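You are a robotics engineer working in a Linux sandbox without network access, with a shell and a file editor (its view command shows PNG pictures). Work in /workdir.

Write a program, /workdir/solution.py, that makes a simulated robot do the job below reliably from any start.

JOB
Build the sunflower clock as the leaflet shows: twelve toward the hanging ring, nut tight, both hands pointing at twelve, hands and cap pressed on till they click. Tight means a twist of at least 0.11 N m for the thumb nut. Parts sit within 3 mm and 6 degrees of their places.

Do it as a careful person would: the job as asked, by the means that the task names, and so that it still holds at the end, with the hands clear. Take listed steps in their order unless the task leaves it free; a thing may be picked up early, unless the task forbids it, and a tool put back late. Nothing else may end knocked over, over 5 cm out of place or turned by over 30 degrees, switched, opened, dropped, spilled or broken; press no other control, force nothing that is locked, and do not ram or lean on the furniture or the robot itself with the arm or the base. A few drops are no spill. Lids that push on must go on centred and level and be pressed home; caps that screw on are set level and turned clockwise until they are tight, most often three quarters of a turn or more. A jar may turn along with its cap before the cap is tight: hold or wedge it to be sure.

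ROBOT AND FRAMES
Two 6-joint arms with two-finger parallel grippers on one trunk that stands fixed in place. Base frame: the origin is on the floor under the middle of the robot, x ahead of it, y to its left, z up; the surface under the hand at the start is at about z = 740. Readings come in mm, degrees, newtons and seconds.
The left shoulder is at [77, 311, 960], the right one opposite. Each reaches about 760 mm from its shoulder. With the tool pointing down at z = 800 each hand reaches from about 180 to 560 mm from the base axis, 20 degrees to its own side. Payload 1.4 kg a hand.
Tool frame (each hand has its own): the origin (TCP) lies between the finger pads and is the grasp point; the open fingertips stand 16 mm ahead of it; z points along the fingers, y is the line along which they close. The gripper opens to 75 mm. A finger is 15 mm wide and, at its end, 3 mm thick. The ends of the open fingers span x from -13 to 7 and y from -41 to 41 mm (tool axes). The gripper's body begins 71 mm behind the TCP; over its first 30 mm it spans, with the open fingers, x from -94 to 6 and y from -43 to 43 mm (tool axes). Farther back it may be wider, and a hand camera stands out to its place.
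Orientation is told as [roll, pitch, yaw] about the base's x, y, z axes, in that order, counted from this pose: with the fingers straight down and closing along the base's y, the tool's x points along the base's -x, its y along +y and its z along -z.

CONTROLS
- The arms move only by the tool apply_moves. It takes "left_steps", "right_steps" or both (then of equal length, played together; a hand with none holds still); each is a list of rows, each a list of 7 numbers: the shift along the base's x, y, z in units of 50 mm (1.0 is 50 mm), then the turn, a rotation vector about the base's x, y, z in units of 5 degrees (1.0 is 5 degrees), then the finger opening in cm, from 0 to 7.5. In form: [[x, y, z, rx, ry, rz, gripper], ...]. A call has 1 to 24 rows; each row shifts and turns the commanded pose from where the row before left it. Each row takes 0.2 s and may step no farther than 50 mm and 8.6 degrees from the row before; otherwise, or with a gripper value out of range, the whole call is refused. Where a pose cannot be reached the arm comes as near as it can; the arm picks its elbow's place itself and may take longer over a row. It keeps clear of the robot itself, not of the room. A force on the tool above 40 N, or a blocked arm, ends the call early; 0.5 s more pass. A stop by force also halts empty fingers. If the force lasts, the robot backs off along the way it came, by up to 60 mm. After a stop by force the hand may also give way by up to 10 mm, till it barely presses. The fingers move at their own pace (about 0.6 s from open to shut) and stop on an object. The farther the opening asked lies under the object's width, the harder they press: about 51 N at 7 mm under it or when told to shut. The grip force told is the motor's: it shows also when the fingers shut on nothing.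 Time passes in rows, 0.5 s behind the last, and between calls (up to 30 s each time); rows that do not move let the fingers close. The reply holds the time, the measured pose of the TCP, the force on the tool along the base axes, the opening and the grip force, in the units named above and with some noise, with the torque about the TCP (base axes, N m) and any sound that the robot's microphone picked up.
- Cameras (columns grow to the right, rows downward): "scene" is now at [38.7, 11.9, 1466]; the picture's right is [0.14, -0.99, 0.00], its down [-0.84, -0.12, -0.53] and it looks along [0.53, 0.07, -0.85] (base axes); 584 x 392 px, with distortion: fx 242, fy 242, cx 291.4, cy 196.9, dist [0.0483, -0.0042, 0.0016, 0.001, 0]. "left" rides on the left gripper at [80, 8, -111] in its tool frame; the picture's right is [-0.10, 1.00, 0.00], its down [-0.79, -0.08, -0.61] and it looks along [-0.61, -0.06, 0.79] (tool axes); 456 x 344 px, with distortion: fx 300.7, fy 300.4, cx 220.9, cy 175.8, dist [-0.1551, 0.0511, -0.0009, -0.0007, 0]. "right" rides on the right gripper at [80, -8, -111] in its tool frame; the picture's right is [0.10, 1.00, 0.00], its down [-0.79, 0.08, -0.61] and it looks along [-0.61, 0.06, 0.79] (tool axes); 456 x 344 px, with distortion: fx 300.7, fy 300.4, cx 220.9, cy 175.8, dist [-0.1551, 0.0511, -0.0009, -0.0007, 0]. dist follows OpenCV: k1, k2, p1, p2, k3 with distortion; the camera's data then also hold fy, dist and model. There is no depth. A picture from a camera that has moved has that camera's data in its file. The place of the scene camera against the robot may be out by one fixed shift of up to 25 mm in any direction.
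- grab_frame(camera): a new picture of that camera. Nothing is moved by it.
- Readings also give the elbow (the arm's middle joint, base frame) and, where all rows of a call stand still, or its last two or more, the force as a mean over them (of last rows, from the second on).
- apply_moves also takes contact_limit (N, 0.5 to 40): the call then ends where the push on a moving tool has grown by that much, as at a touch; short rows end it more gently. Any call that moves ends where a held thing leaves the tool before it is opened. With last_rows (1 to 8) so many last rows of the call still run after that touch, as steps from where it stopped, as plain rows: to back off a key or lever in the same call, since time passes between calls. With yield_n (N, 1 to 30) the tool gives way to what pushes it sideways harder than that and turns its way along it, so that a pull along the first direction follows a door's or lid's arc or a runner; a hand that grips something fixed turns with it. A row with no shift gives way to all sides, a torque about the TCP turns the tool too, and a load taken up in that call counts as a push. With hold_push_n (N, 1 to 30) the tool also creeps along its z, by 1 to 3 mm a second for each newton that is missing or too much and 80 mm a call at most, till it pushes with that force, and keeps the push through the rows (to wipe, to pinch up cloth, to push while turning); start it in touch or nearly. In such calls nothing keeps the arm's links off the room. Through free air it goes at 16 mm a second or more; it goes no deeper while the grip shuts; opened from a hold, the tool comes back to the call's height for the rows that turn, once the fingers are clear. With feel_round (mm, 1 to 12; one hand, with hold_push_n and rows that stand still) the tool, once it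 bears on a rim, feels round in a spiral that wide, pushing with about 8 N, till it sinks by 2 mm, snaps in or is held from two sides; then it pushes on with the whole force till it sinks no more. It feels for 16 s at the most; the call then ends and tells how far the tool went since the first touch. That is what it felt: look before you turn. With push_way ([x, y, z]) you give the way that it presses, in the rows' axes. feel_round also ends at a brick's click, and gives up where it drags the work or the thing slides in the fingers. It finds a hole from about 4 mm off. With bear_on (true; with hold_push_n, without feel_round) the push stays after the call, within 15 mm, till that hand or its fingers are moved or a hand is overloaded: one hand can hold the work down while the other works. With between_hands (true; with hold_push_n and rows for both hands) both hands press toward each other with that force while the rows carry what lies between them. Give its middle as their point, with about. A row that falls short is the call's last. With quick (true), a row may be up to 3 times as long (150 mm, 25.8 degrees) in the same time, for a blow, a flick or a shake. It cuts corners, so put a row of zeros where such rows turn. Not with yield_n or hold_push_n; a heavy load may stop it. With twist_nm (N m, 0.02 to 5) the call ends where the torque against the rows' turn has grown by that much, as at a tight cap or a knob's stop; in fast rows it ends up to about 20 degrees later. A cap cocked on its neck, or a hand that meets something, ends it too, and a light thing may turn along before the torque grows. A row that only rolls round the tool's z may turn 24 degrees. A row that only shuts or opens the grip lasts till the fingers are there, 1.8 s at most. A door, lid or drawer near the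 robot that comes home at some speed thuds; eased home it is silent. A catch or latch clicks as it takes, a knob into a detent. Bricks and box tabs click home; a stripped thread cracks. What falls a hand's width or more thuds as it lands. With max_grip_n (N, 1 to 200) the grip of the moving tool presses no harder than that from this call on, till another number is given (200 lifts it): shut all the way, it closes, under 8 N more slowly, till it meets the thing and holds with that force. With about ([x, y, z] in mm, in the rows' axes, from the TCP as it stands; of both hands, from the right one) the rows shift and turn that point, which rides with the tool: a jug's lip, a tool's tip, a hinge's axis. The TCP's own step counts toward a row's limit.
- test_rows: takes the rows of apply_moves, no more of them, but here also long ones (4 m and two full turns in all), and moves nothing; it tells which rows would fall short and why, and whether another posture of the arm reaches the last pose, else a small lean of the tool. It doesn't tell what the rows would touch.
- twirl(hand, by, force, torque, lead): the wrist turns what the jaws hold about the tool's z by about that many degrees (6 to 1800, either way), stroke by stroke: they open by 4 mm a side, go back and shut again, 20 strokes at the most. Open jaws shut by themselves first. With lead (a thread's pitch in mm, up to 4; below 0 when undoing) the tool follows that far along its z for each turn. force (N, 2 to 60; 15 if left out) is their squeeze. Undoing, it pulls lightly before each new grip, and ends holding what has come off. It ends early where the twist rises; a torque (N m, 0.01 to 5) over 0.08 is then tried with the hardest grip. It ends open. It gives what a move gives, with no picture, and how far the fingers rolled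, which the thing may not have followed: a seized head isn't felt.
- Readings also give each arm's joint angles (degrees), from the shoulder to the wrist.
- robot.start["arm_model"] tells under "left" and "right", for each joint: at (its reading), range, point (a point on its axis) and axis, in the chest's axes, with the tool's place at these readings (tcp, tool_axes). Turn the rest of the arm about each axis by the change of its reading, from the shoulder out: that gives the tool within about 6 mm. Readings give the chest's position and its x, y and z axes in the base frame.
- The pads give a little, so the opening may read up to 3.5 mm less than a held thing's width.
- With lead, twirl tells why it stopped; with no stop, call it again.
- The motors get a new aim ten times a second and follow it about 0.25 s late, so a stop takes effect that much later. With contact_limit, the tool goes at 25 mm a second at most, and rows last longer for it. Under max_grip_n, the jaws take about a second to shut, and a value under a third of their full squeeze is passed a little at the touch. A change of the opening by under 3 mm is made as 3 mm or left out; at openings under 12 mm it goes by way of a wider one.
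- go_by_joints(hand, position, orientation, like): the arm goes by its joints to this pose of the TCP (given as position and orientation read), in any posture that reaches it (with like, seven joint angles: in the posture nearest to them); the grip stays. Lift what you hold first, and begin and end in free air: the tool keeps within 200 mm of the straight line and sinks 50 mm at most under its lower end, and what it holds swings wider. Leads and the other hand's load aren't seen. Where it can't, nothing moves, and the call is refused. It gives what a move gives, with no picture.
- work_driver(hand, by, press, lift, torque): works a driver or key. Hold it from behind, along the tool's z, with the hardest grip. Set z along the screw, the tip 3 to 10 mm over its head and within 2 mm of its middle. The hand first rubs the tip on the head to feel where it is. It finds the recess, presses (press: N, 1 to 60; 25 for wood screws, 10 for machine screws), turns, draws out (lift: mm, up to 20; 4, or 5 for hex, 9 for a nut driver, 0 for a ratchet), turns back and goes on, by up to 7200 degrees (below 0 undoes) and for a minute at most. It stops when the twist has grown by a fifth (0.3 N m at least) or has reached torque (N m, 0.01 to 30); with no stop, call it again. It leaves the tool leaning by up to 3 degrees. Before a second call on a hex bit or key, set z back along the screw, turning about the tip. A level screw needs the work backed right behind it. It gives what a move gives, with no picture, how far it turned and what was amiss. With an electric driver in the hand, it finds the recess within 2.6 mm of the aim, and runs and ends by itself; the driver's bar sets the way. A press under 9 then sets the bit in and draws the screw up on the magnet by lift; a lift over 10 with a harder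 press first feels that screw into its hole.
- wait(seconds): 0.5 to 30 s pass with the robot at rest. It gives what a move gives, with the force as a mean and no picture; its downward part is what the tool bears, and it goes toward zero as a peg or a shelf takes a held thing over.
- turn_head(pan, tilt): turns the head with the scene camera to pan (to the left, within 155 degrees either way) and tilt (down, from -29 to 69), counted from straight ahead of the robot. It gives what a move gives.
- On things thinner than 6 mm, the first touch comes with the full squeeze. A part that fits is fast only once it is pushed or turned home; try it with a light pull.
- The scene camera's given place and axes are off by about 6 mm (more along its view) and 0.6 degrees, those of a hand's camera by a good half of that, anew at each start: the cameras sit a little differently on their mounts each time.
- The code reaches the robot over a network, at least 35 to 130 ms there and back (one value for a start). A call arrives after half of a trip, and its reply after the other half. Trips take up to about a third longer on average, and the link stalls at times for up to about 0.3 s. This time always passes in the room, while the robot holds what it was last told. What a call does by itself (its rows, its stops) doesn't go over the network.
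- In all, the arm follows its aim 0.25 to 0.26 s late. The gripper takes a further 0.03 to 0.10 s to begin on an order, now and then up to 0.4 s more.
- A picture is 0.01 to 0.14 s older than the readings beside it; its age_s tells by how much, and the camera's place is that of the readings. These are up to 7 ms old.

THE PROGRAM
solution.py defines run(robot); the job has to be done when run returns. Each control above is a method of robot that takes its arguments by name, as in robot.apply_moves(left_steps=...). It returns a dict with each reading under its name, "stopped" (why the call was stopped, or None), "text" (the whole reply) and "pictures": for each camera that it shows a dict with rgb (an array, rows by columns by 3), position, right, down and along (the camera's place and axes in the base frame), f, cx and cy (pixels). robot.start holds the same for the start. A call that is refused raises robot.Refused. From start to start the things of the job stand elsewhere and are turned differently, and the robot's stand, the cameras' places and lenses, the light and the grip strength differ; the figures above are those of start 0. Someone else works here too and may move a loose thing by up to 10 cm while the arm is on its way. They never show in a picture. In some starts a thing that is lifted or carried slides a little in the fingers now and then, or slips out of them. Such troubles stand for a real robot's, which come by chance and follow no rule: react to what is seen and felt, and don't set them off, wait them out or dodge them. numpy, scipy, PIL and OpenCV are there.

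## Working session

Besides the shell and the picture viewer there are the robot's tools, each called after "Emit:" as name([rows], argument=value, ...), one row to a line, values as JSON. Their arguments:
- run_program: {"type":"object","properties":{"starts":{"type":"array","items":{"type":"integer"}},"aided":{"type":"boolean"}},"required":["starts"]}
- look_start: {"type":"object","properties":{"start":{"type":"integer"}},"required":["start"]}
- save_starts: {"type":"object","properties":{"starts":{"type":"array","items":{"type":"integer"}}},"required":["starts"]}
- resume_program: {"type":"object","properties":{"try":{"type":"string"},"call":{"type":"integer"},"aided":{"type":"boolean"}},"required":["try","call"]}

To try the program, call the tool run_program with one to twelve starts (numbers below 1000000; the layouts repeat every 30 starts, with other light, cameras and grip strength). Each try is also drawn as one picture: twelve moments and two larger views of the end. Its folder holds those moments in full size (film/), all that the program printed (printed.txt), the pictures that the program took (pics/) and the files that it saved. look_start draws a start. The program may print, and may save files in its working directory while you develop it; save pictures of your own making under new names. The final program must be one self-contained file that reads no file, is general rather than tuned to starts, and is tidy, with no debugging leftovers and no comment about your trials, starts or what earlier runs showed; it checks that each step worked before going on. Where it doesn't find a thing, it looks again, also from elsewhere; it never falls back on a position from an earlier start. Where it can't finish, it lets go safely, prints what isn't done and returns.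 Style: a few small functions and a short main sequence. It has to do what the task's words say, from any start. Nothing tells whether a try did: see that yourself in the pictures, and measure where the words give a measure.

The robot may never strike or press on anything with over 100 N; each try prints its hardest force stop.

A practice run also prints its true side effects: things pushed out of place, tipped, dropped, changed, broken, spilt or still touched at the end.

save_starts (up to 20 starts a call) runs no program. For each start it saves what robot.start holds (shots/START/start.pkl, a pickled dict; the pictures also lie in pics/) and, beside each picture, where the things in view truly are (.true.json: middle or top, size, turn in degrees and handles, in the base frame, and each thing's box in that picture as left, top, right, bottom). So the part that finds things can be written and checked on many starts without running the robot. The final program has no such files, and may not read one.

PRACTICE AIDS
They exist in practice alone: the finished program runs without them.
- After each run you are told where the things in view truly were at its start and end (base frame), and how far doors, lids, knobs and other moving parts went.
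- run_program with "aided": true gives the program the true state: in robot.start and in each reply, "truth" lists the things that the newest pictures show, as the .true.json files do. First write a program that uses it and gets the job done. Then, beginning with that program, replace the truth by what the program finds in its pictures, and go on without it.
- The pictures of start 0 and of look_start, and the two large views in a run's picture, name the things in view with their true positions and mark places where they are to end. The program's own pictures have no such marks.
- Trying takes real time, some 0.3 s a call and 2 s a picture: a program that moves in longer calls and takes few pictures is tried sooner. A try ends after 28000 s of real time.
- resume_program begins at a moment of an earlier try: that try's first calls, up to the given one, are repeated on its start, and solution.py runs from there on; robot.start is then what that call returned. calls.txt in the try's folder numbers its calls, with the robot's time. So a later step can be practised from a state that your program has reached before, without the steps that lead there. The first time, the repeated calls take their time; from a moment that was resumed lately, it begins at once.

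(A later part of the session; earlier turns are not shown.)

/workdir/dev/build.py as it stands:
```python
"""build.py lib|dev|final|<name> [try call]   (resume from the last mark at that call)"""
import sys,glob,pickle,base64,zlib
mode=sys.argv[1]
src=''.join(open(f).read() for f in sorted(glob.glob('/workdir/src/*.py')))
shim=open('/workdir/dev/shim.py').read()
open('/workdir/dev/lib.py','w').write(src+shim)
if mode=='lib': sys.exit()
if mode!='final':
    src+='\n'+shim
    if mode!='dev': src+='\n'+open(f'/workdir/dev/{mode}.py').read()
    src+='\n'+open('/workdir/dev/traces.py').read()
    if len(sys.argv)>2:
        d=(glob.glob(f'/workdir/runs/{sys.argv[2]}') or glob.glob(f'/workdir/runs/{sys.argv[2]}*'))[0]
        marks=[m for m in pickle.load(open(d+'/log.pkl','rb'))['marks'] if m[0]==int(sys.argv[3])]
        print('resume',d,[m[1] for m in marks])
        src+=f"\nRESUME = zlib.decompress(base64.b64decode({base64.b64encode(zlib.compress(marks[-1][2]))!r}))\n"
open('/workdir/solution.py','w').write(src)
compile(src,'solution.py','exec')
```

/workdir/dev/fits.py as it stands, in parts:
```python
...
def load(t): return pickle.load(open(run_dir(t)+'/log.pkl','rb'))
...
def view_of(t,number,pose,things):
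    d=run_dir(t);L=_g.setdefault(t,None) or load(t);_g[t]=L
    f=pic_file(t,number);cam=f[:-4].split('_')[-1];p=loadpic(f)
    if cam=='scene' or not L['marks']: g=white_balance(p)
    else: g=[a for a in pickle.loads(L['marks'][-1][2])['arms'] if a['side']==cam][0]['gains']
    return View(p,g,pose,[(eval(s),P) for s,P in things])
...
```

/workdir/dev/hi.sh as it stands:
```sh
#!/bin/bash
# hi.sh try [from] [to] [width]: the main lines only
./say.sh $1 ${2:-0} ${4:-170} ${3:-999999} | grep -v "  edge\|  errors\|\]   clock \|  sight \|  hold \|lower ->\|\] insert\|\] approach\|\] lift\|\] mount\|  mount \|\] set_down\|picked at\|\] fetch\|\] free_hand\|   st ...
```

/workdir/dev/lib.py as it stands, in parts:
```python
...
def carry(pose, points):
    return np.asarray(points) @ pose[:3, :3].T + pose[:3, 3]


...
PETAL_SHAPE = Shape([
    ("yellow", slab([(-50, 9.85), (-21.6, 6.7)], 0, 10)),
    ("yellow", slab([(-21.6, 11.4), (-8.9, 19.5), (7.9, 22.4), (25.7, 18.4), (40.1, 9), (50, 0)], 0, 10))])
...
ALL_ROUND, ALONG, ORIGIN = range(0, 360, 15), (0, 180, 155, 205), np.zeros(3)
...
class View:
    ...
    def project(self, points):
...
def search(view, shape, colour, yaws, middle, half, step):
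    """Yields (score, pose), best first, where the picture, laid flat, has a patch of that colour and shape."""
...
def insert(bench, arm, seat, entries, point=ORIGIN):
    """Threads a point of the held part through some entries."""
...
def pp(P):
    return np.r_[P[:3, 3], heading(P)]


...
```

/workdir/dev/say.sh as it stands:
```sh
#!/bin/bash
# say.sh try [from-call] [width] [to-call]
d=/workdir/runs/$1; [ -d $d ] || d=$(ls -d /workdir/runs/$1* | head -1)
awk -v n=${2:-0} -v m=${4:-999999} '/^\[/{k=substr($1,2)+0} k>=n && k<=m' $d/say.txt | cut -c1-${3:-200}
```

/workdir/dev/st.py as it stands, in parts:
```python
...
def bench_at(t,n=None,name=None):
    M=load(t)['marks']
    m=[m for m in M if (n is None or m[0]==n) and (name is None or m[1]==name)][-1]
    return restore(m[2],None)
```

```bash
cd /workdir/dev && ./say.sh 036_start43 425 170 470 | grep -v "  edge"; echo; ./say.sh 036_start53 430 170 470| grep -v "  edge"; echo;  ./say.sh 036_start53 560 170 590| grep -v "  edge"; echo;  ./say.sh 036_start59 625 170 650| grep -v "  edge"
```

```text
[426 557s]   sight petal[560.6 428.4 747.5 -44.8] 1.0
[434 566s]   picked at [9.4 3.7 0.3] w 43.4 F [-5.3 -2.1  5.4]
[435 566s]   hold [11.2 -0.2 14.2] d [-0.   3.3  0.2 -0.3 -0.2  1.2] share 1.0 at [562.1 431.1 746.3 -43.7] tilt 0.77 true [565.0, 429.0, 754.0] -44.0 tilt 0
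[436 568s] set_down L [505.  347.4 749.   90. ]
[437 570s]    >> apply_moves stopped in row 6 (left hand): the held thing left the tool; the commanded pose is now the measured one
[437 570s]   MISSED in set_down the left arm was stopped: stopped in row 6 (left hand): the held thing left the tool; the commanded pose is now the measured one
[437 570s] free_hand  L
[439 573s] free_hand  R
[441 575s] gather 
[444 579s] survey missing [] tray [559.9 107.5 749.   -0.4] clock [448.9  12.4 775.9 111.1] face[ 626.1 -147.2  750.9   99. ] petal[709.5 397.2 745.9   7.5] hour hand[ 44
[444 579s] set_petal 
[444 579s] fetch  petal[571.5 427.6 748.9 -40.4] [451.   97.4 775.9  88.6]
[447 585s]   located petal[565.  424.5 746.5 -41. ] tilt 0.67 true [568.0, 424.0, 754.0] -41.0 tilt 0
[447 585s]   -> move L tool[569.3 420.7 763.5 -41. ] lean 15 to[550.  362.5 749.   90. ]
[447 585s] lift  petal[565.  424.5 746.5 -41. ] L [569.3 420.7 763.5 139. ]
[449 588s]   sight petal[565.  424.5 747.6 -40.8] 1.0
[458 597s]   picked at [10.   5.1 -0.5] w 43.4 F [-7.2 -1.4  4.5]
[459 597s]   hold [11.1 -0.6 13.8] d [ 0.6  4.5  0.7 -0.6 -0.3  2.2] share 1.0 at [567.7 427.7 746.4 -38.7] tilt 0.77 true [570.0, 427.0, 754.0] -39.0 tilt 0
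[460 599s] set_down L [550.  362.5 749.   90. ]
[470 621s]   located petal[550.3 365.4 747.   90. ] tilt 0.24 true [552.0, 363.0, 754.0] 90.0 tilt 0
[470 621s]   -> set L tool[550.3 374.1 763.9 -90. ] lean 10 to[451.   97.4 775.9  88.6]
[470 621s] lift  petal[550.3 365.4 747.   90. ] L [550.3 374.1 763.9  90. ]

[430 586s]   located petal[695.  376.9 748.8 -10.4] tilt 0.53 true [696.0, 374.0, 754.0] -11.0 tilt 0
[430 586s]   -> move L tool[649.  385.1 765.4 -10.7] lean 40 to[535.  437.2 749.   90. ]
[430 586s] lift  petal[695.  376.9 748.8 -10.4] L [649.  385.1 765.4 169.3]
[432 590s]   sight petal[696.1 375.8 749.8 -10.4] 1.0
[440 599s]   picked at [-37.7   1.9   1.8] w 17.9 F [-7.5 -2.5  3.6]
[441 599s]   hold [-24.2  -0.9  42.1] d [-0.9  0.6 -0.8  1.3 -0.  -1.8] share 0.93 at [695.7 376.6 748.1 -12.1] tilt 1.82 true [697.0, 374.0, 754.0] -13.0 tilt 0
[442 601s] set_down L [535.  437.2 749.   90. ]
[445 608s]    >> go_by_joints stopped (left hand): the held thing left the tool; the commanded pose is now the measured one
[449 618s]    >> apply_moves left hand out of reach, approached as far as the arm can: row 22 (row 22: joint 4 at its end (1 is at the shoulder); short by 3.0 mm and 3.0 
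[452 622s]   located petal[526.6 438.  747.1  85.1] tilt 0.07 true [527.0, 435.0, 754.0] 85.0 tilt 0
[452 622s]   -> set L tool[527.  443.2 763.2 -94.9] lean 3 to[381.7  64.1 774.1 144.4]
[452 622s] lift  petal[526.6 438.  747.1  85.1] L [527.  443.2 763.2  85.1]
[454 626s]   sight petal[525.2 439.8 750.3  85.9] 0.99
[461 633s]   picked at [ 8.7 -1.5 -0.9] w 43.7 F [-5.  -1.3  6.3]
[462 633s]   hold [-7.8  0.1 15.9] d [-1.1 -1.4 -0.2  0.  -0.3 -1. ] share 0.99 at [527.7 438.7 749.1  84.9] tilt 0.48 true [530.0, 435.0, 754.0] 84.0 tilt 0
[463 635s] approach  L [32.5 78.5  0.  67.5]
[467 642s]   hold [-7.9  0.  16. ] d [-0.1  0.1 -0.2  0.   0.2 -0.2] share 0.92 at [379.5  60.7 800.9 144.2] tilt 1.61 true [381.0, 61.0, 806.0] 144.0 tilt 2
[467 642s]   clock [447.6  17.  774.   77. ] d [ 1.5  3.7 -0.2  0.3  0.1  0. ] tilt 0.51 share 0.2 true [452.0, 28.0, 794.0] -14.0 tilt 0
[467 642s]   errors [ 0.1  0.1  0.3 -2.8  1.  -0.9 -1.5 -0.  -0.3] clock [447.5  17.1 773.9  77. ] tilt 0.41
[467 642s]   located clock back[447.5  17.1 773.9  77. ] tilt 0.41 true [452.0, 28.0, 794.0] -14.0 tilt 0
[468 644s] insert  L [32.5 78.5  0.  67.5] ((7.35 0.60)) [-37.   0.   0.]

[562 778s]   clock [451.5  16.3 771.8  77.1] d [-3.3 -0.9 -1.7  0.1  0.3 -0.1] tilt 0.25 share 0.78 true [452.0, 28.0, 794.0] -14.0 tilt 0
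[562 778s]   seated False petal [ 4.6  0.   0.2  0.4  0.1 -0.3] share 0.9 TRUE [4.8 0.8 0. ] yaw 0 tilt 0
[562 778s]   seated False petal [ 4.3 -0.  -0.4 -0.6  0.2  0.1] share 0.95 TRUE [4.7 0.4 0. ] yaw 0 tilt 0
[562 778s]   seated False petal [ 4.4  0.2 -0.3 -0.6 -0.2 -0.2] share 0.96 TRUE [4.4 0.7 0. ] yaw 0 tilt 0
[562 778s]   seated False petal [ 4.6 -0.3  0.1 -0.7  0.3  0.1] share 0.91 TRUE [ 4.5 -0.1  0. ] yaw 0 tilt 0
[562 778s]   seated False petal [ 5.3 -0.1  0.2 -1.1  0.8  0.6] share 0.93 TRUE [4.  0.5 0. ] yaw 0 tilt 0
[562 778s] set_petal 
[562 778s] fetch  petal[ 402.2  -53.   772.2 -125.4] [465.6 -67.6 772.  -80.4]
[565 782s]   located petal[ 398.5  -56.   771.6 -125.4] tilt 0.18 true [396.0, -56.0, 778.0] -126.0 tilt 0
[565 782s]   -> set R tool[393.3 -63.2 788.4  54.6] lean 10 to[465.6 -67.6 772.  -80.4]
[565 782s] lift  petal[ 398.5  -56.   771.6 -125.4] R [ 393.3  -63.2  788.4 -125.4]
[567 784s]   sight petal[ 398.1  -55.6  771.6 -125.6] 1.0
[573 791s]   picked at [ 5.2 -0.5 -0.4] w 43.3 F [-4.3 -3.8  7.9]
[574 791s]   hold [-3.5  0.1 17.3] d [-0.4 -0.6  0.3  0.2  0.   0.8] share 0.99 at [ 397.8  -54.2  771.1 -124.9] tilt 0.31 true [397.0, -56.0, 778.0] -126.0 tilt 0
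[575 793s] approach  R [ -78.5  -32.5    0.  -157.5]
[576 795s]    >> apply_moves stopped in row 7 (right hand): the held thing left the tool; the commanded pose is now the measured one
[576 795s]   MISSED in approach the right arm was stopped: stopped in row 7 (right hand): the held thing left the tool; the commanded pose is now the measured one
[576 795s] free_hand  L
[578 797s] free_hand  R
[580 800s] gather 
[583 805s] survey missing [] tray [560.7 107.1 749.    0.2] clock [451.5  16.3 771.8  77.1] face[ 631.6 -131.4  750.9    0.3] hour hand[ 446.4 -228.3  748.6    0.6] minut
[583 805s] set_petal 
[583 805s] fetch  petal[391.2 -87.4 756.   71.6] [465.6 -67.6 772.  -80.4]
[586 814s]   located petal[ 386.4  -72.9  770.  -121.1] tilt 1.27 true [388.0, -74.0, 778.0] -123.0 tilt 0
[589 820s]   located petal[ 388.7  -71.5  771.8 -121.3] tilt 0.11 true [388.0, -74.0, 778.0] -123.0 tilt 0
[589 820s]   -> set R tool[384.1 -79.  788.6  58.7] lean 10 to[465.6 -67.6 772.  -80.4]
[589 820s] lift  petal[ 388.7  -71.5  771.8 -121.3] R [ 384.1  -79.   788.6 -121.3]

[626 805s]   clock [ 457.    16.8  772.7 -156.4] d [-0.6  0.1 -2.3  0.1 -0.1  0.1] tilt 0.17 share 0.78 true [443.0, 12.0, 794.0] 113.0 tilt 0
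[626 805s]   seated False petal [ 4.1  0.3  0.6  0.4  1.3 -1.7] share 0.9 TRUE [3.6 0.2 0. ] yaw 1 tilt 0
[626 805s]   seated False petal [ 4.2 -0.6 -0.8  0.8  0.4 -0.3] share 0.78 TRUE [ 5.  -0.1  0. ] yaw 0 tilt 0
[626 805s]   seated False petal [ 3.5  0.8  0.9  0.6  4.6 -1.2] share 0.61 TRUE [ 4.6 -0.3  0. ] yaw 0 tilt 0
[626 805s]   seated False petal [ 4.3  0.4 -0.6 -0.2  0.3  0.1] share 0.71 TRUE [4.7 0.2 0. ] yaw 0 tilt 0
[626 805s]   seated False petal [ 4.2 -0.3  0.2 -0.8 -0.4 -0.7] share 0.68 TRUE [3.9 0.8 0. ] yaw 1 tilt 0
[626 805s] set_petal 
[626 805s] fetch  petal[ 398.1  -44.5  772.9 -133.9] [458.6 -68.2 772.9 -88.9]
[629 809s]   located petal[ 391.8  -50.6  781.7 -133. ] tilt 8.64 true [391.0, -47.0, 778.0] -134.0 tilt 0
[629 809s]   -> move R tool[385.6 -54.5 799.2  48.2] lean 8 to[250.   45.3 740.  -90. ]
[629 809s] lift  petal[ 391.8  -50.6  781.7 -133. ] R [ 385.6  -54.5  799.2 -131.8]
[631 812s]   sight petal[ 390.1  -49.2  780.8 -134.3] 0.66
[638 820s]   picked at [ 5.7 -2.2 -7.5] w 43.7 F [-4.7 -5.6  5.6]
[639 820s]   hold [-6.1 -0.5 16.7] d [-1.8 -1.   0.4 -0.1  0.3 -0.5] share 0.6 at [ 390.1  -46.6  773.1 -134.8] tilt 8.51 true [391.0, -46.0, 778.0] -135.0 tilt 0
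[640 822s] set_down R [250.   45.3 740.  -90. ]
[641 824s]    >> apply_moves stopped in row 7 (right hand): the held thing left the tool; the commanded pose is now the measured one
[641 824s]   MISSED in set_down the right arm was stopped: stopped in row 7 (right hand): the held thing left the tool; the commanded pose is now the measured one
[641 824s] free_hand  L
[643 826s] free_hand  R
[645 829s] gather 
[648 834s] survey missing [] tray [562.4 105.5 749.    0.4] clock [ 457.    16.8  772.7 -156.4] face[ 278.4 -136.   738.8  -89.9] hour hand[ 448.4 -229.7  748.5   -0.9] m
[648 834s] set_petal 
[648 834s] fetch  petal[343.  -66.9 755.7 -77. ] [458.6 -68.2 772.9 -88.9]
```

```bash
cd /workdir/dev && ./hi.sh 036_start34 570 660 200; ./hi.sh 036_start42 520 560 200; ./hi.sh 036_start49 185 420 200
```

```text
[576 753s]   seated True petal [-0.2  0.2  0.3 -0.2 -0.1 -0. ] share 0.99 TRUE [-0.8  0.2  0. ] yaw 0 tilt 0
[576 753s] strays 
[579 757s]   seated True petal [ 0.2  0.2 -0.3  0.6 -0.1 -0.2] share 0.93 TRUE [0.9 0.1 0. ] yaw -0 tilt 0
[579 757s]   seated True petal [ 1.   0.3 -0.2 -0.5  0.3  0.4] share 0.98 TRUE [0.1 0.6 0. ] yaw -0 tilt 0
[579 757s]   seated True petal [ 1.5  0.8 -0.3 -0.8  0.2  0.5] share 0.89 TRUE [0.1 0.8 0. ] yaw 0 tilt 0
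[579 757s]   seated True petal [ 1.9  0.9  0.3  0.6  0.6 -1.1] share 0.95 TRUE [2. 1. 0.] yaw 0 tilt 0
[579 757s]   seated True petal [ 0.5 -0.6  0.   1.4  0.2 -0.5] share 0.96 TRUE [ 0.7 -0.1  0. ] yaw -0 tilt 0
[579 757s]   seated True petal [ 2.6  0.3  0.4  0.5 -0.1  0.4] share 1.0 TRUE [ 3.2 -0.4  0. ] yaw 0 tilt 0
[579 757s]   seated True petal [-0.7 -0.1  0.3 -0.1 -0.1 -0. ] share 0.96 TRUE [-0.9 -1.   0. ] yaw 0 tilt 0
[579 757s]   seated True petal [-0.6  1.  -0.7 -0.7 -0.5  0.1] share 0.94 TRUE [-0.8  0.2  0. ] yaw 0 tilt 0
[579 757s] set_face 
[579 757s] centre_clock 
[585 770s]   located face[ 252.7  -97.6  739.9 -120.1] tilt 0.58 true [254.0, -99.0, 749.0] 149.0 tilt 0
[588 776s]   located face[ 251.5 -100.2  740.5 -120.6] tilt 0.8 true [254.0, -99.0, 749.0] 149.0 tilt 0
[591 782s]   located face[ 252.8  -97.6  739.8 -120.5] tilt 0.64 true [254.0, -99.0, 749.0] 149.0 tilt 0
[594 788s]   located face[ 251.5 -100.2  740.5 -120.7] tilt 0.83 true [254.0, -99.0, 749.0] 149.0 tilt 0
[594 788s]   MISSED in close_in no grip on the face was found
[598 794s] set_face 
[598 794s] centre_clock 
[601 799s]   located face[ 253.1  -97.8  739.6 -120.5] tilt 0.67 true [254.0, -99.0, 749.0] 149.0 tilt 0
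[604 805s]   located face[ 251.6 -100.5  740.3 -120.3] tilt 0.82 true [254.0, -99.0, 749.0] 149.0 tilt 0
[607 811s]   located face[ 252.9  -97.4  739.7 -120.5] tilt 0.69 true [254.0, -99.0, 749.0] 149.0 tilt 0
[610 817s]   located face[ 251.5 -100.1  740.7 -120.3] tilt 0.83 true [254.0, -99.0, 749.0] 149.0 tilt 0
[610 817s]   MISSED in close_in no grip on the face was found
[614 822s] set_face 
[614 822s] centre_clock 
[617 828s]   located face[ 253.1  -97.9  739.6 -120.1] tilt 0.65 true [254.0, -99.0, 749.0] 149.0 tilt 0
[620 834s]   located face[ 251.6 -100.2  740.7 -120.3] tilt 0.85 true [254.0, -99.0, 749.0] 149.0 tilt 0
[623 840s]   located face[ 253.4  -97.9  739.7 -120.5] tilt 0.67 true [254.0, -99.0, 749.0] 149.0 tilt 0
[626 846s]   located face[ 251.7 -100.   740.3 -120.3] tilt 0.84 true [254.0, -99.0, 749.0] 149.0 tilt 0
[626 846s]   MISSED in close_in no grip on the face was found
[630 852s] set_face 
[630 852s] centre_clock 
[633 857s]   located face[ 253.1  -97.6  739.6 -120.4] tilt 0.65 true [254.0, -99.0, 749.0] 149.0 tilt 0
[633 857s]   -> set R tool[ 253.9 -100.2  761.6  104.5] lean 17 to[453.4  16.6 784.1 168.6]
[655 885s]   MISSED in set_face the face did not go over the pin
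[520 703s]   located petal[473.1 549.2 741.7 167.3] tilt 1.5 true [478.0, 546.0, 745.0] 167.0 tilt 0
[523 709s]   located petal[475.  546.7 740.7 167.6] tilt 1.57 true [478.0, 546.0, 745.0] 167.0 tilt 0
[523 709s]   -> drag L tool[478.1 586.7 765.   34.4] lean 15 to[ 458.9  515.5  765.  -151.6]
[523 709s] drag petal[475.  546.7 740.7 167.6] L [ 478.1  586.7  765.  -145.6] [ 458.9  515.5  765.  -151.6]
[524 712s]    poke tip [479.1 585.5 775.8] aimed [480. 588. 774.] F [-7.8 -7.9  1.1]
[525 715s]    poke tip [480.2 586.7 742.3] aimed [480. 588. 743.] F [0.4 0.1 4.4]
[526 720s]    poke tip [480.1 570.1 755.3] aimed [460.8 516.5 734. ] F [ 5.6 12.1 -1. ]
[527 722s]    poke tip [501.8 534.4 787.5] aimed [480.1 570.1 785.3] F [-0.8 -1.1 -3.3]
[530 726s]   located petal[474.4 547.3 741.3 167.2] tilt 2.09 true [478.0, 547.0, 745.0] 167.0 tilt 0
[533 731s]   located petal[473.1 549.9 742.1 168.2] tilt 2.92 true [478.0, 547.0, 745.0] 167.0 tilt 0
[536 736s]   located petal[472.4 550.3 741.7 167.2] tilt 1.53 true [478.0, 547.0, 745.0] 167.0 tilt 0
[540 745s]   located petal[475.3 550.4 740.3 168.3] tilt 1.88 true [478.0, 547.0, 745.0] 167.0 tilt 0
[540 745s]   MISSED in close_in no grip on the petal was found
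[544 751s] set_petal 
[548 760s]   located petal[474.4 550.7 741.9 167.3] tilt 3.47 true [478.0, 547.0, 745.0] 167.0 tilt 0
[552 769s]   located petal[475.8 549.4 740.2 168.3] tilt 1.61 true [478.0, 547.0, 745.0] 167.0 tilt 0
[555 776s]   located petal[474.5 547.7 741.6 167.5] tilt 2.35 true [478.0, 547.0, 745.0] 167.0 tilt 0
[558 781s]   located petal[474.1 550.  739.5 167.4] tilt 0.82 true [478.0, 547.0, 745.0] 167.0 tilt 0
[558 781s]   MISSED in close_in no grip on the petal was found
[191 243s]   seated True petal [-0.7  0.7 -0.1  0.   0.1  0.3] share 1.0 TRUE [-0.7  1.   0. ] yaw 0 tilt 0
[191 243s] set_petal 
[196 253s]   located petal[ 335.2  262.1  743.5 -153.9] tilt 5.27 true [336.0, 262.0, 750.0] -154.0 tilt 6
[196 253s]   -> set L tool[325.8 258.1 759.4  26.4] lean 15 to[466.9  89.4 773.8  68.7]
[198 256s]   MISSED in sight the petal is not where it was
[202 261s] gather 
[205 266s] survey missing [] tray [546.7  58.5 749.   -0.9] clock [436.1  10.2 773.8   1.2] face[ 614.4 -182.8  750.4   -1. ] petal[ 335.2  262.1  743.5 -153.9] petal[579.4 284.8 749.1  89.2] petal[46
[205 266s] set_petal 
[208 271s]   located petal[ 245.5  273.2  742.2 -152.4] tilt 0.18 true [250.0, 275.0, 745.0] -152.0 tilt 0
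[208 271s]   -> move L tool[246.7 273.8 757.4  27.5] lean 28 to[250.  148.5 740.   90. ]
[226 297s]   located petal[252.5 146.9 739.5  90.2] tilt 0.02 true [251.0, 146.0, 745.0] 90.0 tilt 0
[226 297s]   -> set L tool[252.5 155.7 756.3 -89.8] lean 10 to[466.9  89.4 773.8  68.7]
[238 312s]   located clock back[438.3   8.7 772.9   1. ] tilt 0.16 true [447.0, 8.0, 794.0] -89.0 tilt 0
[266 329s]   seated True petal [-0.1  0.8  0.   0.   0.3  0.6] share 0.98 TRUE [0.1 0.2 0. ] yaw 0 tilt 0
[266 329s] set_petal 
[270 336s]   MISSED in locate the petal is not where it was
[274 342s] gather 
[277 346s] survey missing ['petal'] tray [546.6  58.5 749.   -0.9] clock [436.9   8.9 774.3   0.5] face[ 614.4 -182.8  750.4   -1. ] petal[579.4 284.8 749.1  89.2] petal[468.1 295.6 748.5 142.7] petal
[280 351s] survey missing ['petal'] tray [546.6  58.5 749.   -0.9] clock [436.9   8.9 774.3   0.5] face[ 614.4 -182.8  750.4   -1. ] petal[579.4 284.8 749.1  89.2] petal[468.1 295.6 748.5 142.7] petal
[283 355s] survey missing ['petal'] tray [546.6  58.5 749.   -0.9] clock [436.9   8.9 774.3   0.5] face[ 614.4 -182.8  750.4   -1. ] petal[579.4 284.8 749.1  89.2] petal[468.1 295.6 748.5 142.7] petal
[286 359s] survey missing ['petal'] tray [546.6  58.5 749.   -0.9] clock [436.9   8.9 774.3   0.5] face[ 614.4 -182.8  750.4   -1. ] petal[579.4 284.8 749.1  89.2] petal[468.1 295.6 748.5 142.7] petal
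[291 367s] survey missing ['petal'] tray [546.6  58.5 749.   -0.9] clock [436.9   8.9 774.3   0.5] face[ 614.4 -182.8  750.4   -1. ] petal[579.4 284.8 749.1  89.2] petal[468.1 295.6 748.5 142.7] petal
[294 371s] survey missing ['petal'] tray [546.6  58.5 749.   -0.9] clock [436.9   8.9 774.3   0.5] face[ 614.4 -182.8  750.4   -1. ] petal[579.4 284.8 749.1  89.2] petal[468.1 295.6 748.5 142.7] petal
[297 375s] survey missing ['petal'] tray [546.6  58.5 749.   -0.9] clock [436.9   8.9 774.3   0.5] face[ 614.4 -182.8  750.4   -1. ] petal[579.4 284.8 749.1  89.2] petal[468.1 295.6 748.5 142.7] petal
[297 375s] set_petal 
[302 382s]   located petal[466.9 293.6 747.9 141.4] tilt 0.3 true [467.0, 292.0, 754.0] 142.0 tilt 0
[302 382s]   -> set L tool[460.  299.1 764.8 -38.6] lean 10 to[403.8  87.2 774.2 113. ]
[315 397s]   located clock back[437.3   9.9 773.    0.7] tilt 0.03 true [447.0, 8.0, 794.0] -89.0 tilt 0
[331 409s]   seated True petal [-1.5 -0.3 -0.5  0.2  0.5  0.2] share 0.81 TRUE [-0.3  0.6  0. ] yaw 0 tilt 0
[331 409s] set_petal 
[334 415s]   located petal[579.8 283.9 749.   89. ] tilt 0.25 true [577.0, 280.0, 754.0] 89.0 tilt 0
[334 415s]   -> drag L tool[606.  255.1 764.5 -94.5] lean 15 to[542.  291.8 764.5  89.3]
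[334 415s] drag petal[579.8 283.9 749.   89. ] L [606.  255.1 764.5  85.5] [542.  291.8 764.5  89.3]
[335 420s]    poke tip [612.6 261.3 778.1] aimed [610.2 256.7 774. ] F [-10.7   3.2   1.2]
[336 422s]    poke tip [613.2 259.2 749.1] aimed [610.2 256.7 743. ] F [0.2 0.7 3.6]
[338 429s]    poke tip [568.5 285.  749.6] aimed [546.2 293.7 734. ] F [ 7.4 -3.1  0.5]
[339 431s]    poke tip [569.5 288.7 777.3] aimed [568.5 285.  779.6] F [-0.6 -0.6 -4.1]
[342 435s]   located petal[545.2 304.5 748.   90.1] tilt 0.27 true [543.0, 301.0, 754.0] 90.0 tilt 0
[342 435s]   -> set L tool[545.2 313.2 764.9 -89.9] lean 10 to[358.3  41.5 774.  158.1]
[358 454s]   located clock back[434.4   7.2 773.3   0.5] tilt 0.11 true [447.0, 8.0, 794.0] -90.0 tilt 0
[382 469s]   seated True petal [-1.3  0.4 -0.  -0.1  0.1  0.3] share 1.0 TRUE [-0.7  0.3  0. ] yaw 0 tilt 0
[382 469s] set_petal 
[385 476s]   located petal[640.6 478.8 749.5 -93.5] tilt 0.99 true [639.0, 475.0, 754.0] -93.0 tilt 0
[385 476s]   -> drag L tool[658.7 507.  761.3 -70.7] lean 40 to[541.  386.5 764.5 100.4]
[385 476s] drag petal[640.6 478.8 749.5 -93.5] L [658.7 507.  761.3 109.3] [541.  386.5 764.5 100.4]
[386 480s]    poke tip [670.8 508.8 778.7] aimed [667.7 512.3 774. ] F [-10.2  -3.5   2.4]
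[387 482s]    poke tip [671.1 512.  747.5] aimed [667.7 512.3 743. ] F [-9.6 -3.7  4.2]
[389 489s]    poke tip [560.7 398.4 749.1] aimed [544.7 389.2 734. ] F [6.  2.1 0.1]
[390 490s]    poke tip [561.8 393.4 778. ] aimed [560.7 398.4 779.1] F [-1.2  0.  -3.4]
[394 499s]   located petal[ 529.6  392.6  748.7 -113.7] tilt 0.13 true [531.0, 391.0, 754.0] -114.0 tilt 0
[394 499s]   -> set L tool[526.  384.5 765.5  66.3] lean 10 to[ 357.3  -24.5  774.8 -157.1]
[397 503s]   MISSED in pick the fingers did not get down beside the petal
[401 508s] gather 
[404 513s] survey missing ['petal'] tray [545.   58.7 749.   -0.7] clock [435.6   8.6 774.6   0.4] face[ 614.4 -182.8  750.4   -1. ] petal[ 530.3  392.4  748.9 -113.8] petal[671.4 335.3 749.2 133.3] h
[407 518s] survey missing ['petal'] tray [545.   58.7 749.   -0.7] clock [435.6   8.6 774.6   0.4] face[ 614.4 -182.8  750.4   -1. ] petal[ 530.3  392.4  748.9 -113.8] petal[671.4 335.3 749.2 133.3] h
[410 522s] survey missing ['petal'] tray [545.   58.7 749.   -0.7] clock [435.6   8.6 774.6   0.4] face[ 614.4 -182.8  750.4   -1. ] petal[ 530.3  392.4  748.9 -113.8] petal[671.4 335.3 749.2 133.3] h
[413 526s] survey missing ['petal'] tray [545.   58.7 749.   -0.7] clock [435.6   8.6 774.6   0.4] face[ 614.4 -182.8  750.4   -1. ] petal[ 530.3  392.4  748.9 -113.8] petal[671.4 335.3 749.2 133.3] h
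[418 534s] survey missing ['petal'] tray [545.   58.7 749.   -0.7] clock [435.6   8.6 774.6   0.4] face[ 614.4 -182.8  750.4   -1. ] petal[ 530.3  392.4  748.9 -113.8] petal[671.4 335.3 749.2 133.3] h
```

```bash
cd /workdir/dev && ./say.sh 036_start49 0 900 60 | grep survey; ./say.sh 036_start49 270 900 300 | grep survey | tail -1; python3 - <<'E'
import pickle
D=pickle.load(open('../runs/036_start49/log.pkl','rb'))
for n,name,kw,r,a in D['log']:
    if name=='grab_frame' and kw['camera']=='scene' and n<280:
        print(n,[(t['centre'],t['yaw'],t['tilt']) for t in r['truth'] if t['name']=='wooden petal'])
E
ls ../runs/036_start49/pics | head -8;  ls ../runs/036_start49/pics | grep scene | head; ./hi.sh 036_start49 420 640 170 | grep -v survey
```

```text
[37 47s] survey missing ['petal'] tray [546.9  58.5 749.   -0.9] clock [543.1  59.2 774.5  -0.9] face[ 614.4 -182.8  750.4   -1. ] petal[ 337.7  266.9  740.6 -153.1] petal[ 349.6 -170.8  743.7   76.7] petal[579.4 284.8 749.1  89.2] petal[468.1 295.6 748.5 142.7] petal[642.8 482.3 747.  -93.1] petal[ 495.6 -165.6  747.8  -90.4] petal[671.4 335.3 749.2 133.3] hour hand[ 426.7 -274.8  748.6   -4.2] minute hand[ 543.  -305.8  749.4    0.4] cap[397.8 430.3 748.7  -0.3] thumb nut[504.5 447.9 748.6  -0.1]
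[40 55s] survey missing ['petal'] tray [546.9  58.5 749.   -0.9] clock [543.1  59.2 774.5  -0.9] face[ 614.4 -182.8  750.4   -1. ] petal[ 337.7  266.9  740.6 -153.1] petal[ 349.6 -170.8  743.7   76.7] petal[579.4 284.8 749.1  89.2] petal[468.1 295.6 748.5 142.7] petal[642.8 482.3 747.  -93.1] petal[ 495.6 -165.6  747.8  -90.4] petal[671.4 335.3 749.2 133.3] hour hand[ 426.7 -274.8  748.6   -4.2] minute hand[ 543.  -305.8  749.4    0.4] cap[397.8 430.3 748.7  -0.3] thumb nut[504.5 447.9 748.6  -0.1]
[43 60s] survey missing ['petal'] tray [546.9  58.5 749.   -0.9] clock [543.1  59.2 774.5  -0.9] face[ 614.4 -182.8  750.4   -1. ] petal[ 337.7  266.9  740.6 -153.1] petal[ 349.6 -170.8  743.7   76.7] petal[579.4 284.8 749.1  89.2] petal[468.1 295.6 748.5 142.7] petal[642.8 482.3 747.  -93.1] petal[ 495.6 -165.6  747.8  -90.4] petal[671.4 335.3 749.2 133.3] hour hand[ 426.7 -274.8  748.6   -4.2] minute hand[ 543.  -305.8  749.4    0.4] cap[397.8 430.3 748.7  -0.3] thumb nut[504.5 447.9 748.6  -0.1]
[46 63s] survey missing ['petal'] tray [546.9  58.5 749.   -0.9] clock [543.1  59.2 774.5  -0.9] face[ 614.4 -182.8  750.4   -1. ] petal[ 337.7  266.9  740.6 -153.1] petal[ 349.6 -170.8  743.7   76.7] petal[579.4 284.8 749.1  89.2] petal[468.1 295.6 748.5 142.7] petal[642.8 482.3 747.  -93.1] petal[ 495.6 -165.6  747.8  -90.4] petal[671.4 335.3 749.2 133.3] hour hand[ 426.7 -274.8  748.6   -4.2] minute hand[ 543.  -305.8  749.4    0.4] cap[397.8 430.3 748.7  -0.3] thumb nut[504.5 447.9 748.6  -0.1]
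[51 71s] survey missing ['petal'] tray [546.9  58.5 749.   -0.9] clock [543.1  59.2 774.5  -0.9] face[ 614.4 -182.8  750.4   -1. ] petal[ 337.7  266.9  740.6 -153.1] petal[ 349.6 -170.8  743.7   76.7] petal[579.4 284.8 749.1  89.2] petal[468.1 295.6 748.5 142.7] petal[642.8 482.3 747.  -93.1] petal[ 495.6 -165.6  747.8  -90.4] petal[671.4 335.3 749.2 133.3] hour hand[ 426.7 -274.8  748.6   -4.2] minute hand[ 543.  -305.8  749.4    0.4] cap[397.8 430.3 748.7  -0.3] thumb nut[504.5 447.9 748.6  -0.1]
[54 75s] survey missing ['petal'] tray [546.9  58.5 749.   -0.9] clock [543.1  59.2 774.5  -0.9] face[ 614.4 -182.8  750.4   -1. ] petal[ 337.7  266.9  740.6 -153.1] petal[ 349.6 -170.8  743.7   76.7] petal[579.4 284.8 749.1  89.2] petal[468.1 295.6 748.5 142.7] petal[642.8 482.3 747.  -93.1] petal[ 495.6 -165.6  747.8  -90.4] petal[671.4 335.3 749.2 133.3] hour hand[ 426.7 -274.8  748.6   -4.2] minute hand[ 543.  -305.8  749.4    0.4] cap[397.8 430.3 748.7  -0.3] thumb nut[504.5 447.9 748.6  -0.1]
[57 79s] survey missing ['petal'] tray [546.9  58.5 749.   -0.9] clock [543.1  59.2 774.5  -0.9] face[ 614.4 -182.8  750.4   -1. ] petal[ 337.7  266.9  740.6 -153.1] petal[ 349.6 -170.8  743.7   76.7] petal[579.4 284.8 749.1  89.2] petal[468.1 295.6 748.5 142.7] petal[642.8 482.3 747.  -93.1] petal[ 495.6 -165.6  747.8  -90.4] petal[671.4 335.3 749.2 133.3] hour hand[ 426.7 -274.8  748.6   -4.2] minute hand[ 543.  -305.8  749.4    0.4] cap[397.8 430.3 748.7  -0.3] thumb nut[504.5 447.9 748.6  -0.1]
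[297 375s] survey missing ['petal'] tray [546.6  58.5 749.   -0.9] clock [436.9   8.9 774.3   0.5] face[ 614.4 -182.8  750.4   -1. ] petal[579.4 284.8 749.1  89.2] petal[468.1 295.6 748.5 142.7] petal[642.8 482.3 747.  -93.1] petal[671.4 335.3 749.2 133.3] hour hand[ 426.7 -274.8  748.6   -4.2] minute hand[ 543.  -305.8  749.4    0.4] cap[397.8 430.3 748.7  -0.3] thumb nut[504.5 447.9 748.6  -0.1]
4 [([467.0, 292.0, 754.0], 142.0, 0), ([336.0, 262.0, 750.0], -154.0, 6), ([577.0, 280.0, 754.0], 89.0, 0), ([728.0, 468.0, 752.0], -75.0, 17), ([348.0, -171.0, 750.0], 74.0, 13), ([493.0, -166.0, 754.0], -91.0, 0), ([639.0, 475.0, 754.0], -93.0, 0), ([670.0, 331.0, 754.0], 133.0, 0)]
35 [([467.0, 292.0, 754.0], 142.0, 0), ([336.0, 262.0, 750.0], -154.0, 6), ([577.0, 280.0, 754.0], 89.0, 0), ([728.0, 468.0, 752.0], -75.0, 17), ([348.0, -171.0, 750.0], 74.0, 13), ([493.0, -166.0, 754.0], -91.0, 0), ([639.0, 475.0, 754.0], -93.0, 0), ([670.0, 331.0, 754.0], 133.0, 0)]
36 [([467.0, 292.0, 754.0], 142.0, 0), ([336.0, 262.0, 750.0], -154.0, 6), ([577.0, 280.0, 754.0], 89.0, 0), ([728.0, 468.0, 752.0], -75.0, 17), ([348.0, -171.0, 750.0], 74.0, 13), ([493.0, -166.0, 754.0], -91.0, 0), ([639.0, 475.0, 754.0], -93.0, 0), ([670.0, 331.0, 754.0], 133.0, 0)]
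37 [([467.0, 292.0, 754.0], 142.0, 0), ([336.0, 262.0, 750.0], -154.0, 6), ([577.0, 280.0, 754.0], 89.0, 0), ([728.0, 468.0, 752.0], -75.0, 17), ([348.0, -171.0, 750.0], 74.0, 13), ([493.0, -166.0, 754.0], -91.0, 0), ([639.0, 475.0, 754.0], -93.0, 0), ([670.0, 331.0, 754.0], 133.0, 0)]
205 [([467.0, 292.0, 754.0], 142.0, 0), ([250.0, 275.0, 745.0], -152.0, 0), ([577.0, 280.0, 754.0], 89.0, 0), ([728.0, 468.0, 752.0], -75.0, 17), ([470.0, -70.0, 778.0], -66.0, 0), ([405.0, -71.0, 778.0], -111.0, 0), ([639.0, 475.0, 754.0], -93.0, 0), ([670.0, 331.0, 754.0], 133.0, 0)]
277 [([467.0, 292.0, 754.0], 142.0, 0), ([466.0, 87.0, 778.0], 69.0, 0), ([577.0, 280.0, 754.0], 89.0, 0), ([728.0, 468.0, 752.0], -75.0, 17), ([469.0, -70.0, 778.0], -67.0, 0), ([404.0, -70.0, 778.0], -112.0, 0), ([639.0, 475.0, 754.0], -93.0, 0), ([670.0, 331.0, 754.0], 133.0, 0)]
000_left.json
000_left.png
000_right.json
000_right.png
000_scene.json
000_scene.png
004_scene.json
004_scene.png
000_scene.json
000_scene.png
004_scene.json
004_scene.png
041_scene.json
041_scene.png
042_scene.json
042_scene.png
043_scene.json
043_scene.png
[424 542s] set_petal 
[429 551s]   located petal[ 529.7  390.5  748.5 -114. ] tilt 0.25 true [531.0, 391.0, 754.0] -114.0 tilt 0
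[429 551s]   -> set L tool[526.2 382.4 765.3  65.9] lean 10 to[ 357.3  -24.5  774.8 -157.1]
[444 569s]   located clock back[434.5   6.4 773.7   0.4] tilt 0.13 true [446.0, 8.0, 794.0] -90.0 tilt 0
[472 587s]   seated True petal [ 0.3  0.2  0.2 -0.3 -0.  -0.1] share 0.99 TRUE [-0.3  0.6  0. ] yaw 1 tilt 0
[472 587s] set_petal 
[472 587s] shift_clock  [437.   10.  773.  110.2]
[475 593s]   located clock back[437.3   9.  773.8   0.2] tilt 0.18 true [446.0, 8.0, 794.0] -90.0 tilt 0
[475 593s]   -> set L tool[437.4   9.9 801.6 -89.8] lean 10 to[437.   10.  773.  110.2]
[495 624s]   located petal[671.3 334.5 749.  133.5] tilt 0.15 true [669.0, 330.0, 754.0] 133.0 tilt 0
[495 624s]   -> drag L tool[703.3 328.3 761.3 -87.3] lean 40 to[535.4 328.5 764.5  93.7]
[495 624s] drag petal[671.3 334.5 749.  133.5] L [703.3 328.3 761.3  92.7] [535.4 328.5 764.5  93.7]
[496 629s]    poke tip [714.9 332.5 777. ] aimed [713.4 330.8 774. ] F [-11.5   0.3   2.7]
[497 631s]    poke tip [717.7 332.9 750. ] aimed [713.4 330.8 743. ] F [-8.3  1.   2.4]
[499 639s]    poke tip [560.4 333.2 750.1] aimed [539.4 330.8 734. ] F [7.3 1.9 0.2]
[500 640s]    poke tip [561.4 331.6 781.1] aimed [560.4 333.2 780.1] F [-0.9  0.4 -3.8]
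[503 645s]   located petal[530.4 331.9 747.9 128.1] tilt 0.35 true [530.0, 328.0, 754.0] 128.0 tilt 0
[503 645s]   -> set L tool[525.  338.8 764.7 -51.9] lean 10 to[439.2  95.  774.5  88.8]
[516 660s]   located clock back[439.7  12.9 772.2 111.3] tilt 0.07 true [433.0, 24.0, 794.0] 21.0 tilt 0
[540 676s]   seated True petal [-1.  -0.6 -0.5 -0.4  0.4 -0.1] share 0.77 TRUE [-0.8 -0.5  0. ] yaw -0 tilt 0
[540 676s] set_petal 
[540 676s] gather 
[564 712s] gather 
[587 744s]   MISSED in set_petal the petal was not found
[591 749s] gather 
[594 752s] set_petal 
[597 761s]   located petal[730.5 470.4 747.7 -76.6] tilt 16.85 true [729.0, 468.0, 752.0] -76.0 tilt 17
[600 765s]   located petal[730.  472.8 747.5 -76.4] tilt 16.9 true [729.0, 468.0, 752.0] -76.0 tilt 17
[600 765s]   -> drag L tool[730.1 497.9 758.2 -73.4] lean 55 to[654.1 359.7 763.5  95.9]
[600 765s] drag petal[730.  472.8 747.5 -76.4] L [730.1 497.9 758.2 106.6] [654.1 359.7 763.5  95.9]
[601 770s]    poke tip [743.4 503.7 778.6] aimed [742.1 503.5 774. ] F [-13.1  -3.7   2.5]
[602 772s]    poke tip [746.3 503.8 751.2] aimed [742.1 503.5 743. ] F [-12.7  -3.2   4.1]
[604 779s]    poke tip [675.3 377.6 750.3] aimed [660.6 362.4 734. ] F [-0.1  2.5  0.2]
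[605 780s]    poke tip [673.7 365.5 769.7] aimed [675.3 377.6 780.3] F [-1.1  0.5 -2.8]
[608 785s]   MISSED in locate the petal is not where it was
[612 790s] gather 
[615 796s] set_petal 
[618 802s]   located petal[712.  441.1 749.6 -70.1] tilt 0.52 true [709.0, 439.0, 754.0] -70.0 tilt 0
[618 802s]   -> drag L tool[734.7 444.5 758.2 -77.7] lean 55 to[581.2 403.  764.5 101.4]
[618 802s] drag petal[712.  441.1 749.6 -70.1] L [734.7 444.5 758.2 102.3] [581.2 403.  764.5 101.4]
[619 807s]    poke tip [747.  450.3 777.4] aimed [747.1 449.2 774. ] F [-12.2  -1.9   2.2]
[620 810s]    poke tip [751.1 450.1 751.5] aimed [747.1 449.2 743. ] F [-10.4  -2.2   4. ]
[622 816s]    poke tip [603.3 413.4 749.6] aimed [584.8 405.8 734. ] F [ 1.8  1.5 -1. ]
[623 818s]    poke tip [602.  412.  774.4] aimed [603.3 413.4 779.6] F [-0.8  0.  -3.9]
[626 822s]   located petal[573.9 412.2 748.8 -84.4] tilt 0.18 true [572.0, 410.0, 754.0] -84.0 tilt 0
[626 822s]   -> drag L tool[596.3 442.  764.5 -75. ] lean 15 to[529.6 375.9 764.5  99.4]
[626 822s] drag petal[573.9 412.2 748.8 -84.4] L [596.3 442.  764.5 105. ] [529.6 375.9 764.5  99.4]
[627 826s]    poke tip [599.3 446.  777.3] aimed [599.8 445.  774. ] F [-11.2  -3.   -0.2]
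[628 829s]    poke tip [601.8 445.1 748.4] aimed [599.8 445.  743. ] F [-5.5 -1.5  5.1]
[630 837s]    poke tip [551.9 392.6 749.1] aimed [533.3 378.6 734. ] F [ 7.7  3.  -1.5]
[631 838s]    poke tip [553.9 387.7 780.1] aimed [551.9 392.6 779.1] F [-0.6  0.8 -3.5]
[635 847s]   located petal[523.9 380.4 748.5 -89.6] tilt 0.15 true [524.0, 380.0, 754.0] -90.0 tilt 0
[635 847s]   -> set L tool[524.  371.6 765.2  90.4] lean 10 to[381.   74.8 774.  133.5]
```

```bash
cd /workdir/dev && cat st.py fits.py | head -120; python3 - <<'E'
import pickle,numpy as np
np.set_printoptions(precision=1,suppress=True,linewidth=200)
import sys; sys.path.insert(0,'.')
D=pickle.load(open('../runs/036_start49/log.pkl','rb'))
for f in D['fits']:
    if f['shape']=='PETAL_SHAPE' and np.linalg.norm(f['guess'][:2,3]-(728,468))<45 and f['n']<600:
        P=f['pose'];G=f['guess']
        print(f['n'],G[:3,3],round(np.degrees(np.arctan2(G[1,0],G[0,0]))),'->',P[:3,3],round(np.degrees(np.arctan2(P[1,0],P[0,0]))),'tilt',round(np.degrees(np.arccos(P[2,2])),1),round(f['share'],2),f['slack'])
E
```

```text
import sys;sys.path.insert(0,'/workdir/dev')
from fits import *
def bench_at(t,n=None,name=None):
    M=load(t)['marks']
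    m=[m for m in M if (n is None or m[0]==n) and (name is None or m[1]==name)][-1]
    return restore(m[2],None)
"""fits.py try [n ...|a-b] [shape=NAME] [s=2] [cols=3] [crop=0] : overlay of the last fit(s) in each picture"""
import sys,glob;sys.path.insert(0,'/workdir/dev')
from util import *
import lib
from lib import *
def run_dir(t): return (glob.glob(f'/workdir/runs/{t}') or glob.glob(f'/workdir/runs/{t}*'))[0]
def load(t): return pickle.load(open(run_dir(t)+'/log.pkl','rb'))
_g={}
def pic_file(t,number):
    d=run_dir(t);L=_g.setdefault(t,None) or load(t);_g[t]=L
    ns=[l[0] for l in L['log'] if l[1]=='grab_frame']
    fs=sorted(glob.glob(f'{d}/pics/*.png'),key=lambda f:int(f.split('/')[-1].split('_')[0]))[-len(ns):]
    return fs[ns.index(number)]
def view_of(t,number,pose,things):
    d=run_dir(t);L=_g.setdefault(t,None) or load(t);_g[t]=L
    f=pic_file(t,number);cam=f[:-4].split('_')[-1];p=loadpic(f)
    if cam=='scene' or not L['marks']: g=white_balance(p)
    else: g=[a for a in pickle.loads(L['marks'][-1][2])['arms'] if a['side']==cam][0]['gains']
    return View(p,g,pose,[(eval(s),P) for s,P in things])
if __name__=='__main__':
    t=sys.argv[1];opt=dict(s='2',cols='3',crop='0',shape='',all='');ns=[]
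    for a in sys.argv[2:]:
        if '=' in a: k,v=a.split('=');opt[k]=v
        elif '-' in a: ns+=range(int(a.split('-')[0]),int(a.split('-')[1])+1)
        else: ns.append(int(a))
    F=[f for f in load(t)['fits'] if (not ns or f['n'] in ns) and opt['shape'] in f['shape']]
    if not opt['all']:
        best={}
        for f in F:
            k=f['n'],f['shape']
            if k not in best or f['share']>best[k]['share'] or 'chosen' in f: best[k]=f
        F=list(best.values())
    ims=[]
    for f in F:
        v=view_of(t,*f['views'][0]);im=draw(v,eval(f['shape']),f['pose'],float(opt['s']),crop=int(opt['crop']))
        if v.rgb.shape[0]==344: im=im[::-1,::-1].copy()
        cv2.putText(im,f"{f['n']} {f['shape']} {f['share']:.2f}",(4,16),0,.55,(255,0,255),2);ims.append(im)
    sheet(ims,int(opt['cols']));print(len(ims))
37 [731.4 509.5 744.5] 60 -> [735.7 504.9 745.6] 68 tilt 4.8 0.43 (5, 5, 5, 8, 8, 10)
205 [731.1 508.1 744.5] 60 -> [731.7 499.4 738.3] 65 tilt 24.7 0.7 (5, 5, 5, 8, 8, 10)
205 [736.1 450.2 744.5] 120 -> [733.5 457.  745.9] 112 tilt 17.9 0.74 (5, 5, 5, 8, 8, 10)
205 [731.1 458.9 744.5] -60 -> [727.8 471.1 748.7] -73 tilt 17.4 0.99 (5, 5, 5, 8, 8, 10)
277 [731.  508.1 744.5] 60 -> [734.6 506.  746.6] 70 tilt 4.9 0.39 (5, 5, 5, 8, 8, 10)
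277 [736.  450.3 744.5] 120 -> [733.5 456.9 746. ] 112 tilt 17.9 0.75 (5, 5, 5, 8, 8, 10)
277 [731.  458.9 744.5] -60 -> [727.8 471.1 748.7] -73 tilt 17.6 0.99 (5, 5, 5, 8, 8, 10)
385 [738.  471.5 744.5] -75 -> [731.7 472.5 745.4] -77 tilt 16.4 1.0 (5, 5, 5, 8, 8, 10)
385 [740.6 461.8 744.5] 105 -> [737.8 457.3 742. ] 99 tilt 15.6 0.56 (5, 5, 5, 8, 8, 10)
404 [729.4 505.4 744.5] 60 -> [733.8 501.8 746.3] 68 tilt 6.2 0.45 (5, 5, 5, 8, 8, 10)
404 [734.4 450.1 744.5] 120 -> [732.6 456.1 746.2] 113 tilt 18.2 0.73 (5, 5, 5, 8, 8, 10)
404 [729.4 458.8 744.5] -60 -> [726.7 470.1 748.9] -71 tilt 18.1 0.98 (5, 5, 5, 8, 8, 10)
544 [732.6 508.1 744.5] 60 -> [736.5 504.  745.4] 68 tilt 4.6 0.41 (5, 5, 5, 8, 8, 10)
544 [737.7 452.7 744.5] 120 -> [734.6 458.1 744.6] 112 tilt 17.9 0.75 (5, 5, 5, 8, 8, 10)
544 [732.7 461.4 744.5] -60 -> [729.  471.9 747.3] -73 tilt 17.4 0.99 (5, 5, 5, 8, 8, 10)
567 [732.7 508.1 744.5] 60 -> [735.9 505.7 746.2] 68 tilt 4.8 0.43 (5, 5, 5, 8, 8, 10)
567 [737.7 450.2 744.5] 120 -> [734.3 457.1 745.2] 113 tilt 17.9 0.73 (5, 5, 5, 8, 8, 10)
567 [732.7 458.9 744.5] -60 -> [728.4 471.3 748. ] -73 tilt 17.5 0.99 (5, 5, 5, 8, 8, 10)
594 [732.9 482.8 744.5] -75 -> [734.1 476.8 741.1] -79 tilt 16.1 0.99 (5, 5, 5, 8, 8, 10)
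594 [735.5 473.1 744.5] 105 -> [731.6 478.4 743.6] 101 tilt 14.8 0.85 (5, 5, 5, 8, 8, 10)
597 [736.9 470.7 744.5] -75 -> [730.5 470.4 747.7] -77 tilt 16.8 0.99 (5, 5, 5, 8, 8, 10)
597 [739.5 461.  744.5] 105 -> [736.  455.3 744.9] 101 tilt 15.8 0.55 (5, 5, 5, 8, 8, 10)
597 [710.5 431.1 744.5] 15 -> [712.1 428.2 747.4] 26 tilt 10.0 0.35 (5, 5, 5, 8, 8, 10)
597 [720.2 433.7 744.5] -165 -> [729.5 434.9 753.5] -150 tilt 30.5 0.3 (5, 5, 5, 8, 8, 10)
597 [734.1 476.8 741.1] -79 -> [730.4 470.4 747.8] -77 tilt 16.9 0.99 (5, 5, 5, 8, 8, 10)
597 [736.1 467.  740.8] 101 -> [736.2 456.  744.3] 94 tilt 15.7 0.53 (5, 5, 5, 8, 8, 10)
```

```bash
cd /workdir/dev && python3 build.py lib && python3 - <<'E'
from st import *
t='036_start49'
F=[f for f in load(t)['fits'] if f['n']==277 and f['shape']=='PETAL_SHAPE']
v=view_of(t,*F[0]['views'][0])
b=bench_at(t,name='set_petal')
for s,p in itertools.islice(search(v,PETAL_SHAPE,'yellow',ALL_ROUND,carry(b.tray,(-90,0,0)),(295,510),2.5),9): print(round(s,2),pp(p))
px=v.project(np.array([[728,468,752.]]))[0].astype(int);print(px)
im=(v.rgb*255).astype(np.uint8)
c=im[max(px[1]-40,0):px[1]+80,max(px[0]-50,0):px[0]+110]
h=cv2.cvtColor(v.rgb,cv2.COLOR_RGB2HSV);print(h[px[1]-2:px[1]+3,px[0]].round(2).tolist())
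cv2.imwrite('/tmp/a.png',cv2.resize(c[...,::-1],None,fx=5,fy=5,interpolation=cv2.INTER_CUBIC))
E
```

```text
0.22 [725.8 502.4 749.   60. ]
0.12 [730.8 447.4 749.  120. ]
0.07 [705.8 544.9 749.  -60. ]
0.04 [605.8 469.9 749.  120. ]
0.04 [718.3 292.4 749.   60. ]
0.03 [735.8 379.9 749.  -90. ]
0.03 [658.3 532.4 749.  120. ]
0.02 [348.3  97.4 749.   75. ]
0.02 [608.3 557.4 749.    0. ]
[202 142]
[[46.470001220703125, 0.8199999928474426, 0.7599999904632568], [46.90999984741211, 0.8500000238418579, 0.7799999713897705], [47.08000183105469, 0.8600000143051147, 0.7799999713897705], [46.91999816894531, 0.8199999928474426, 0.800000011920929], [46.959999084472656, 0.6700000166893005, 0.7900000214576721]]
```

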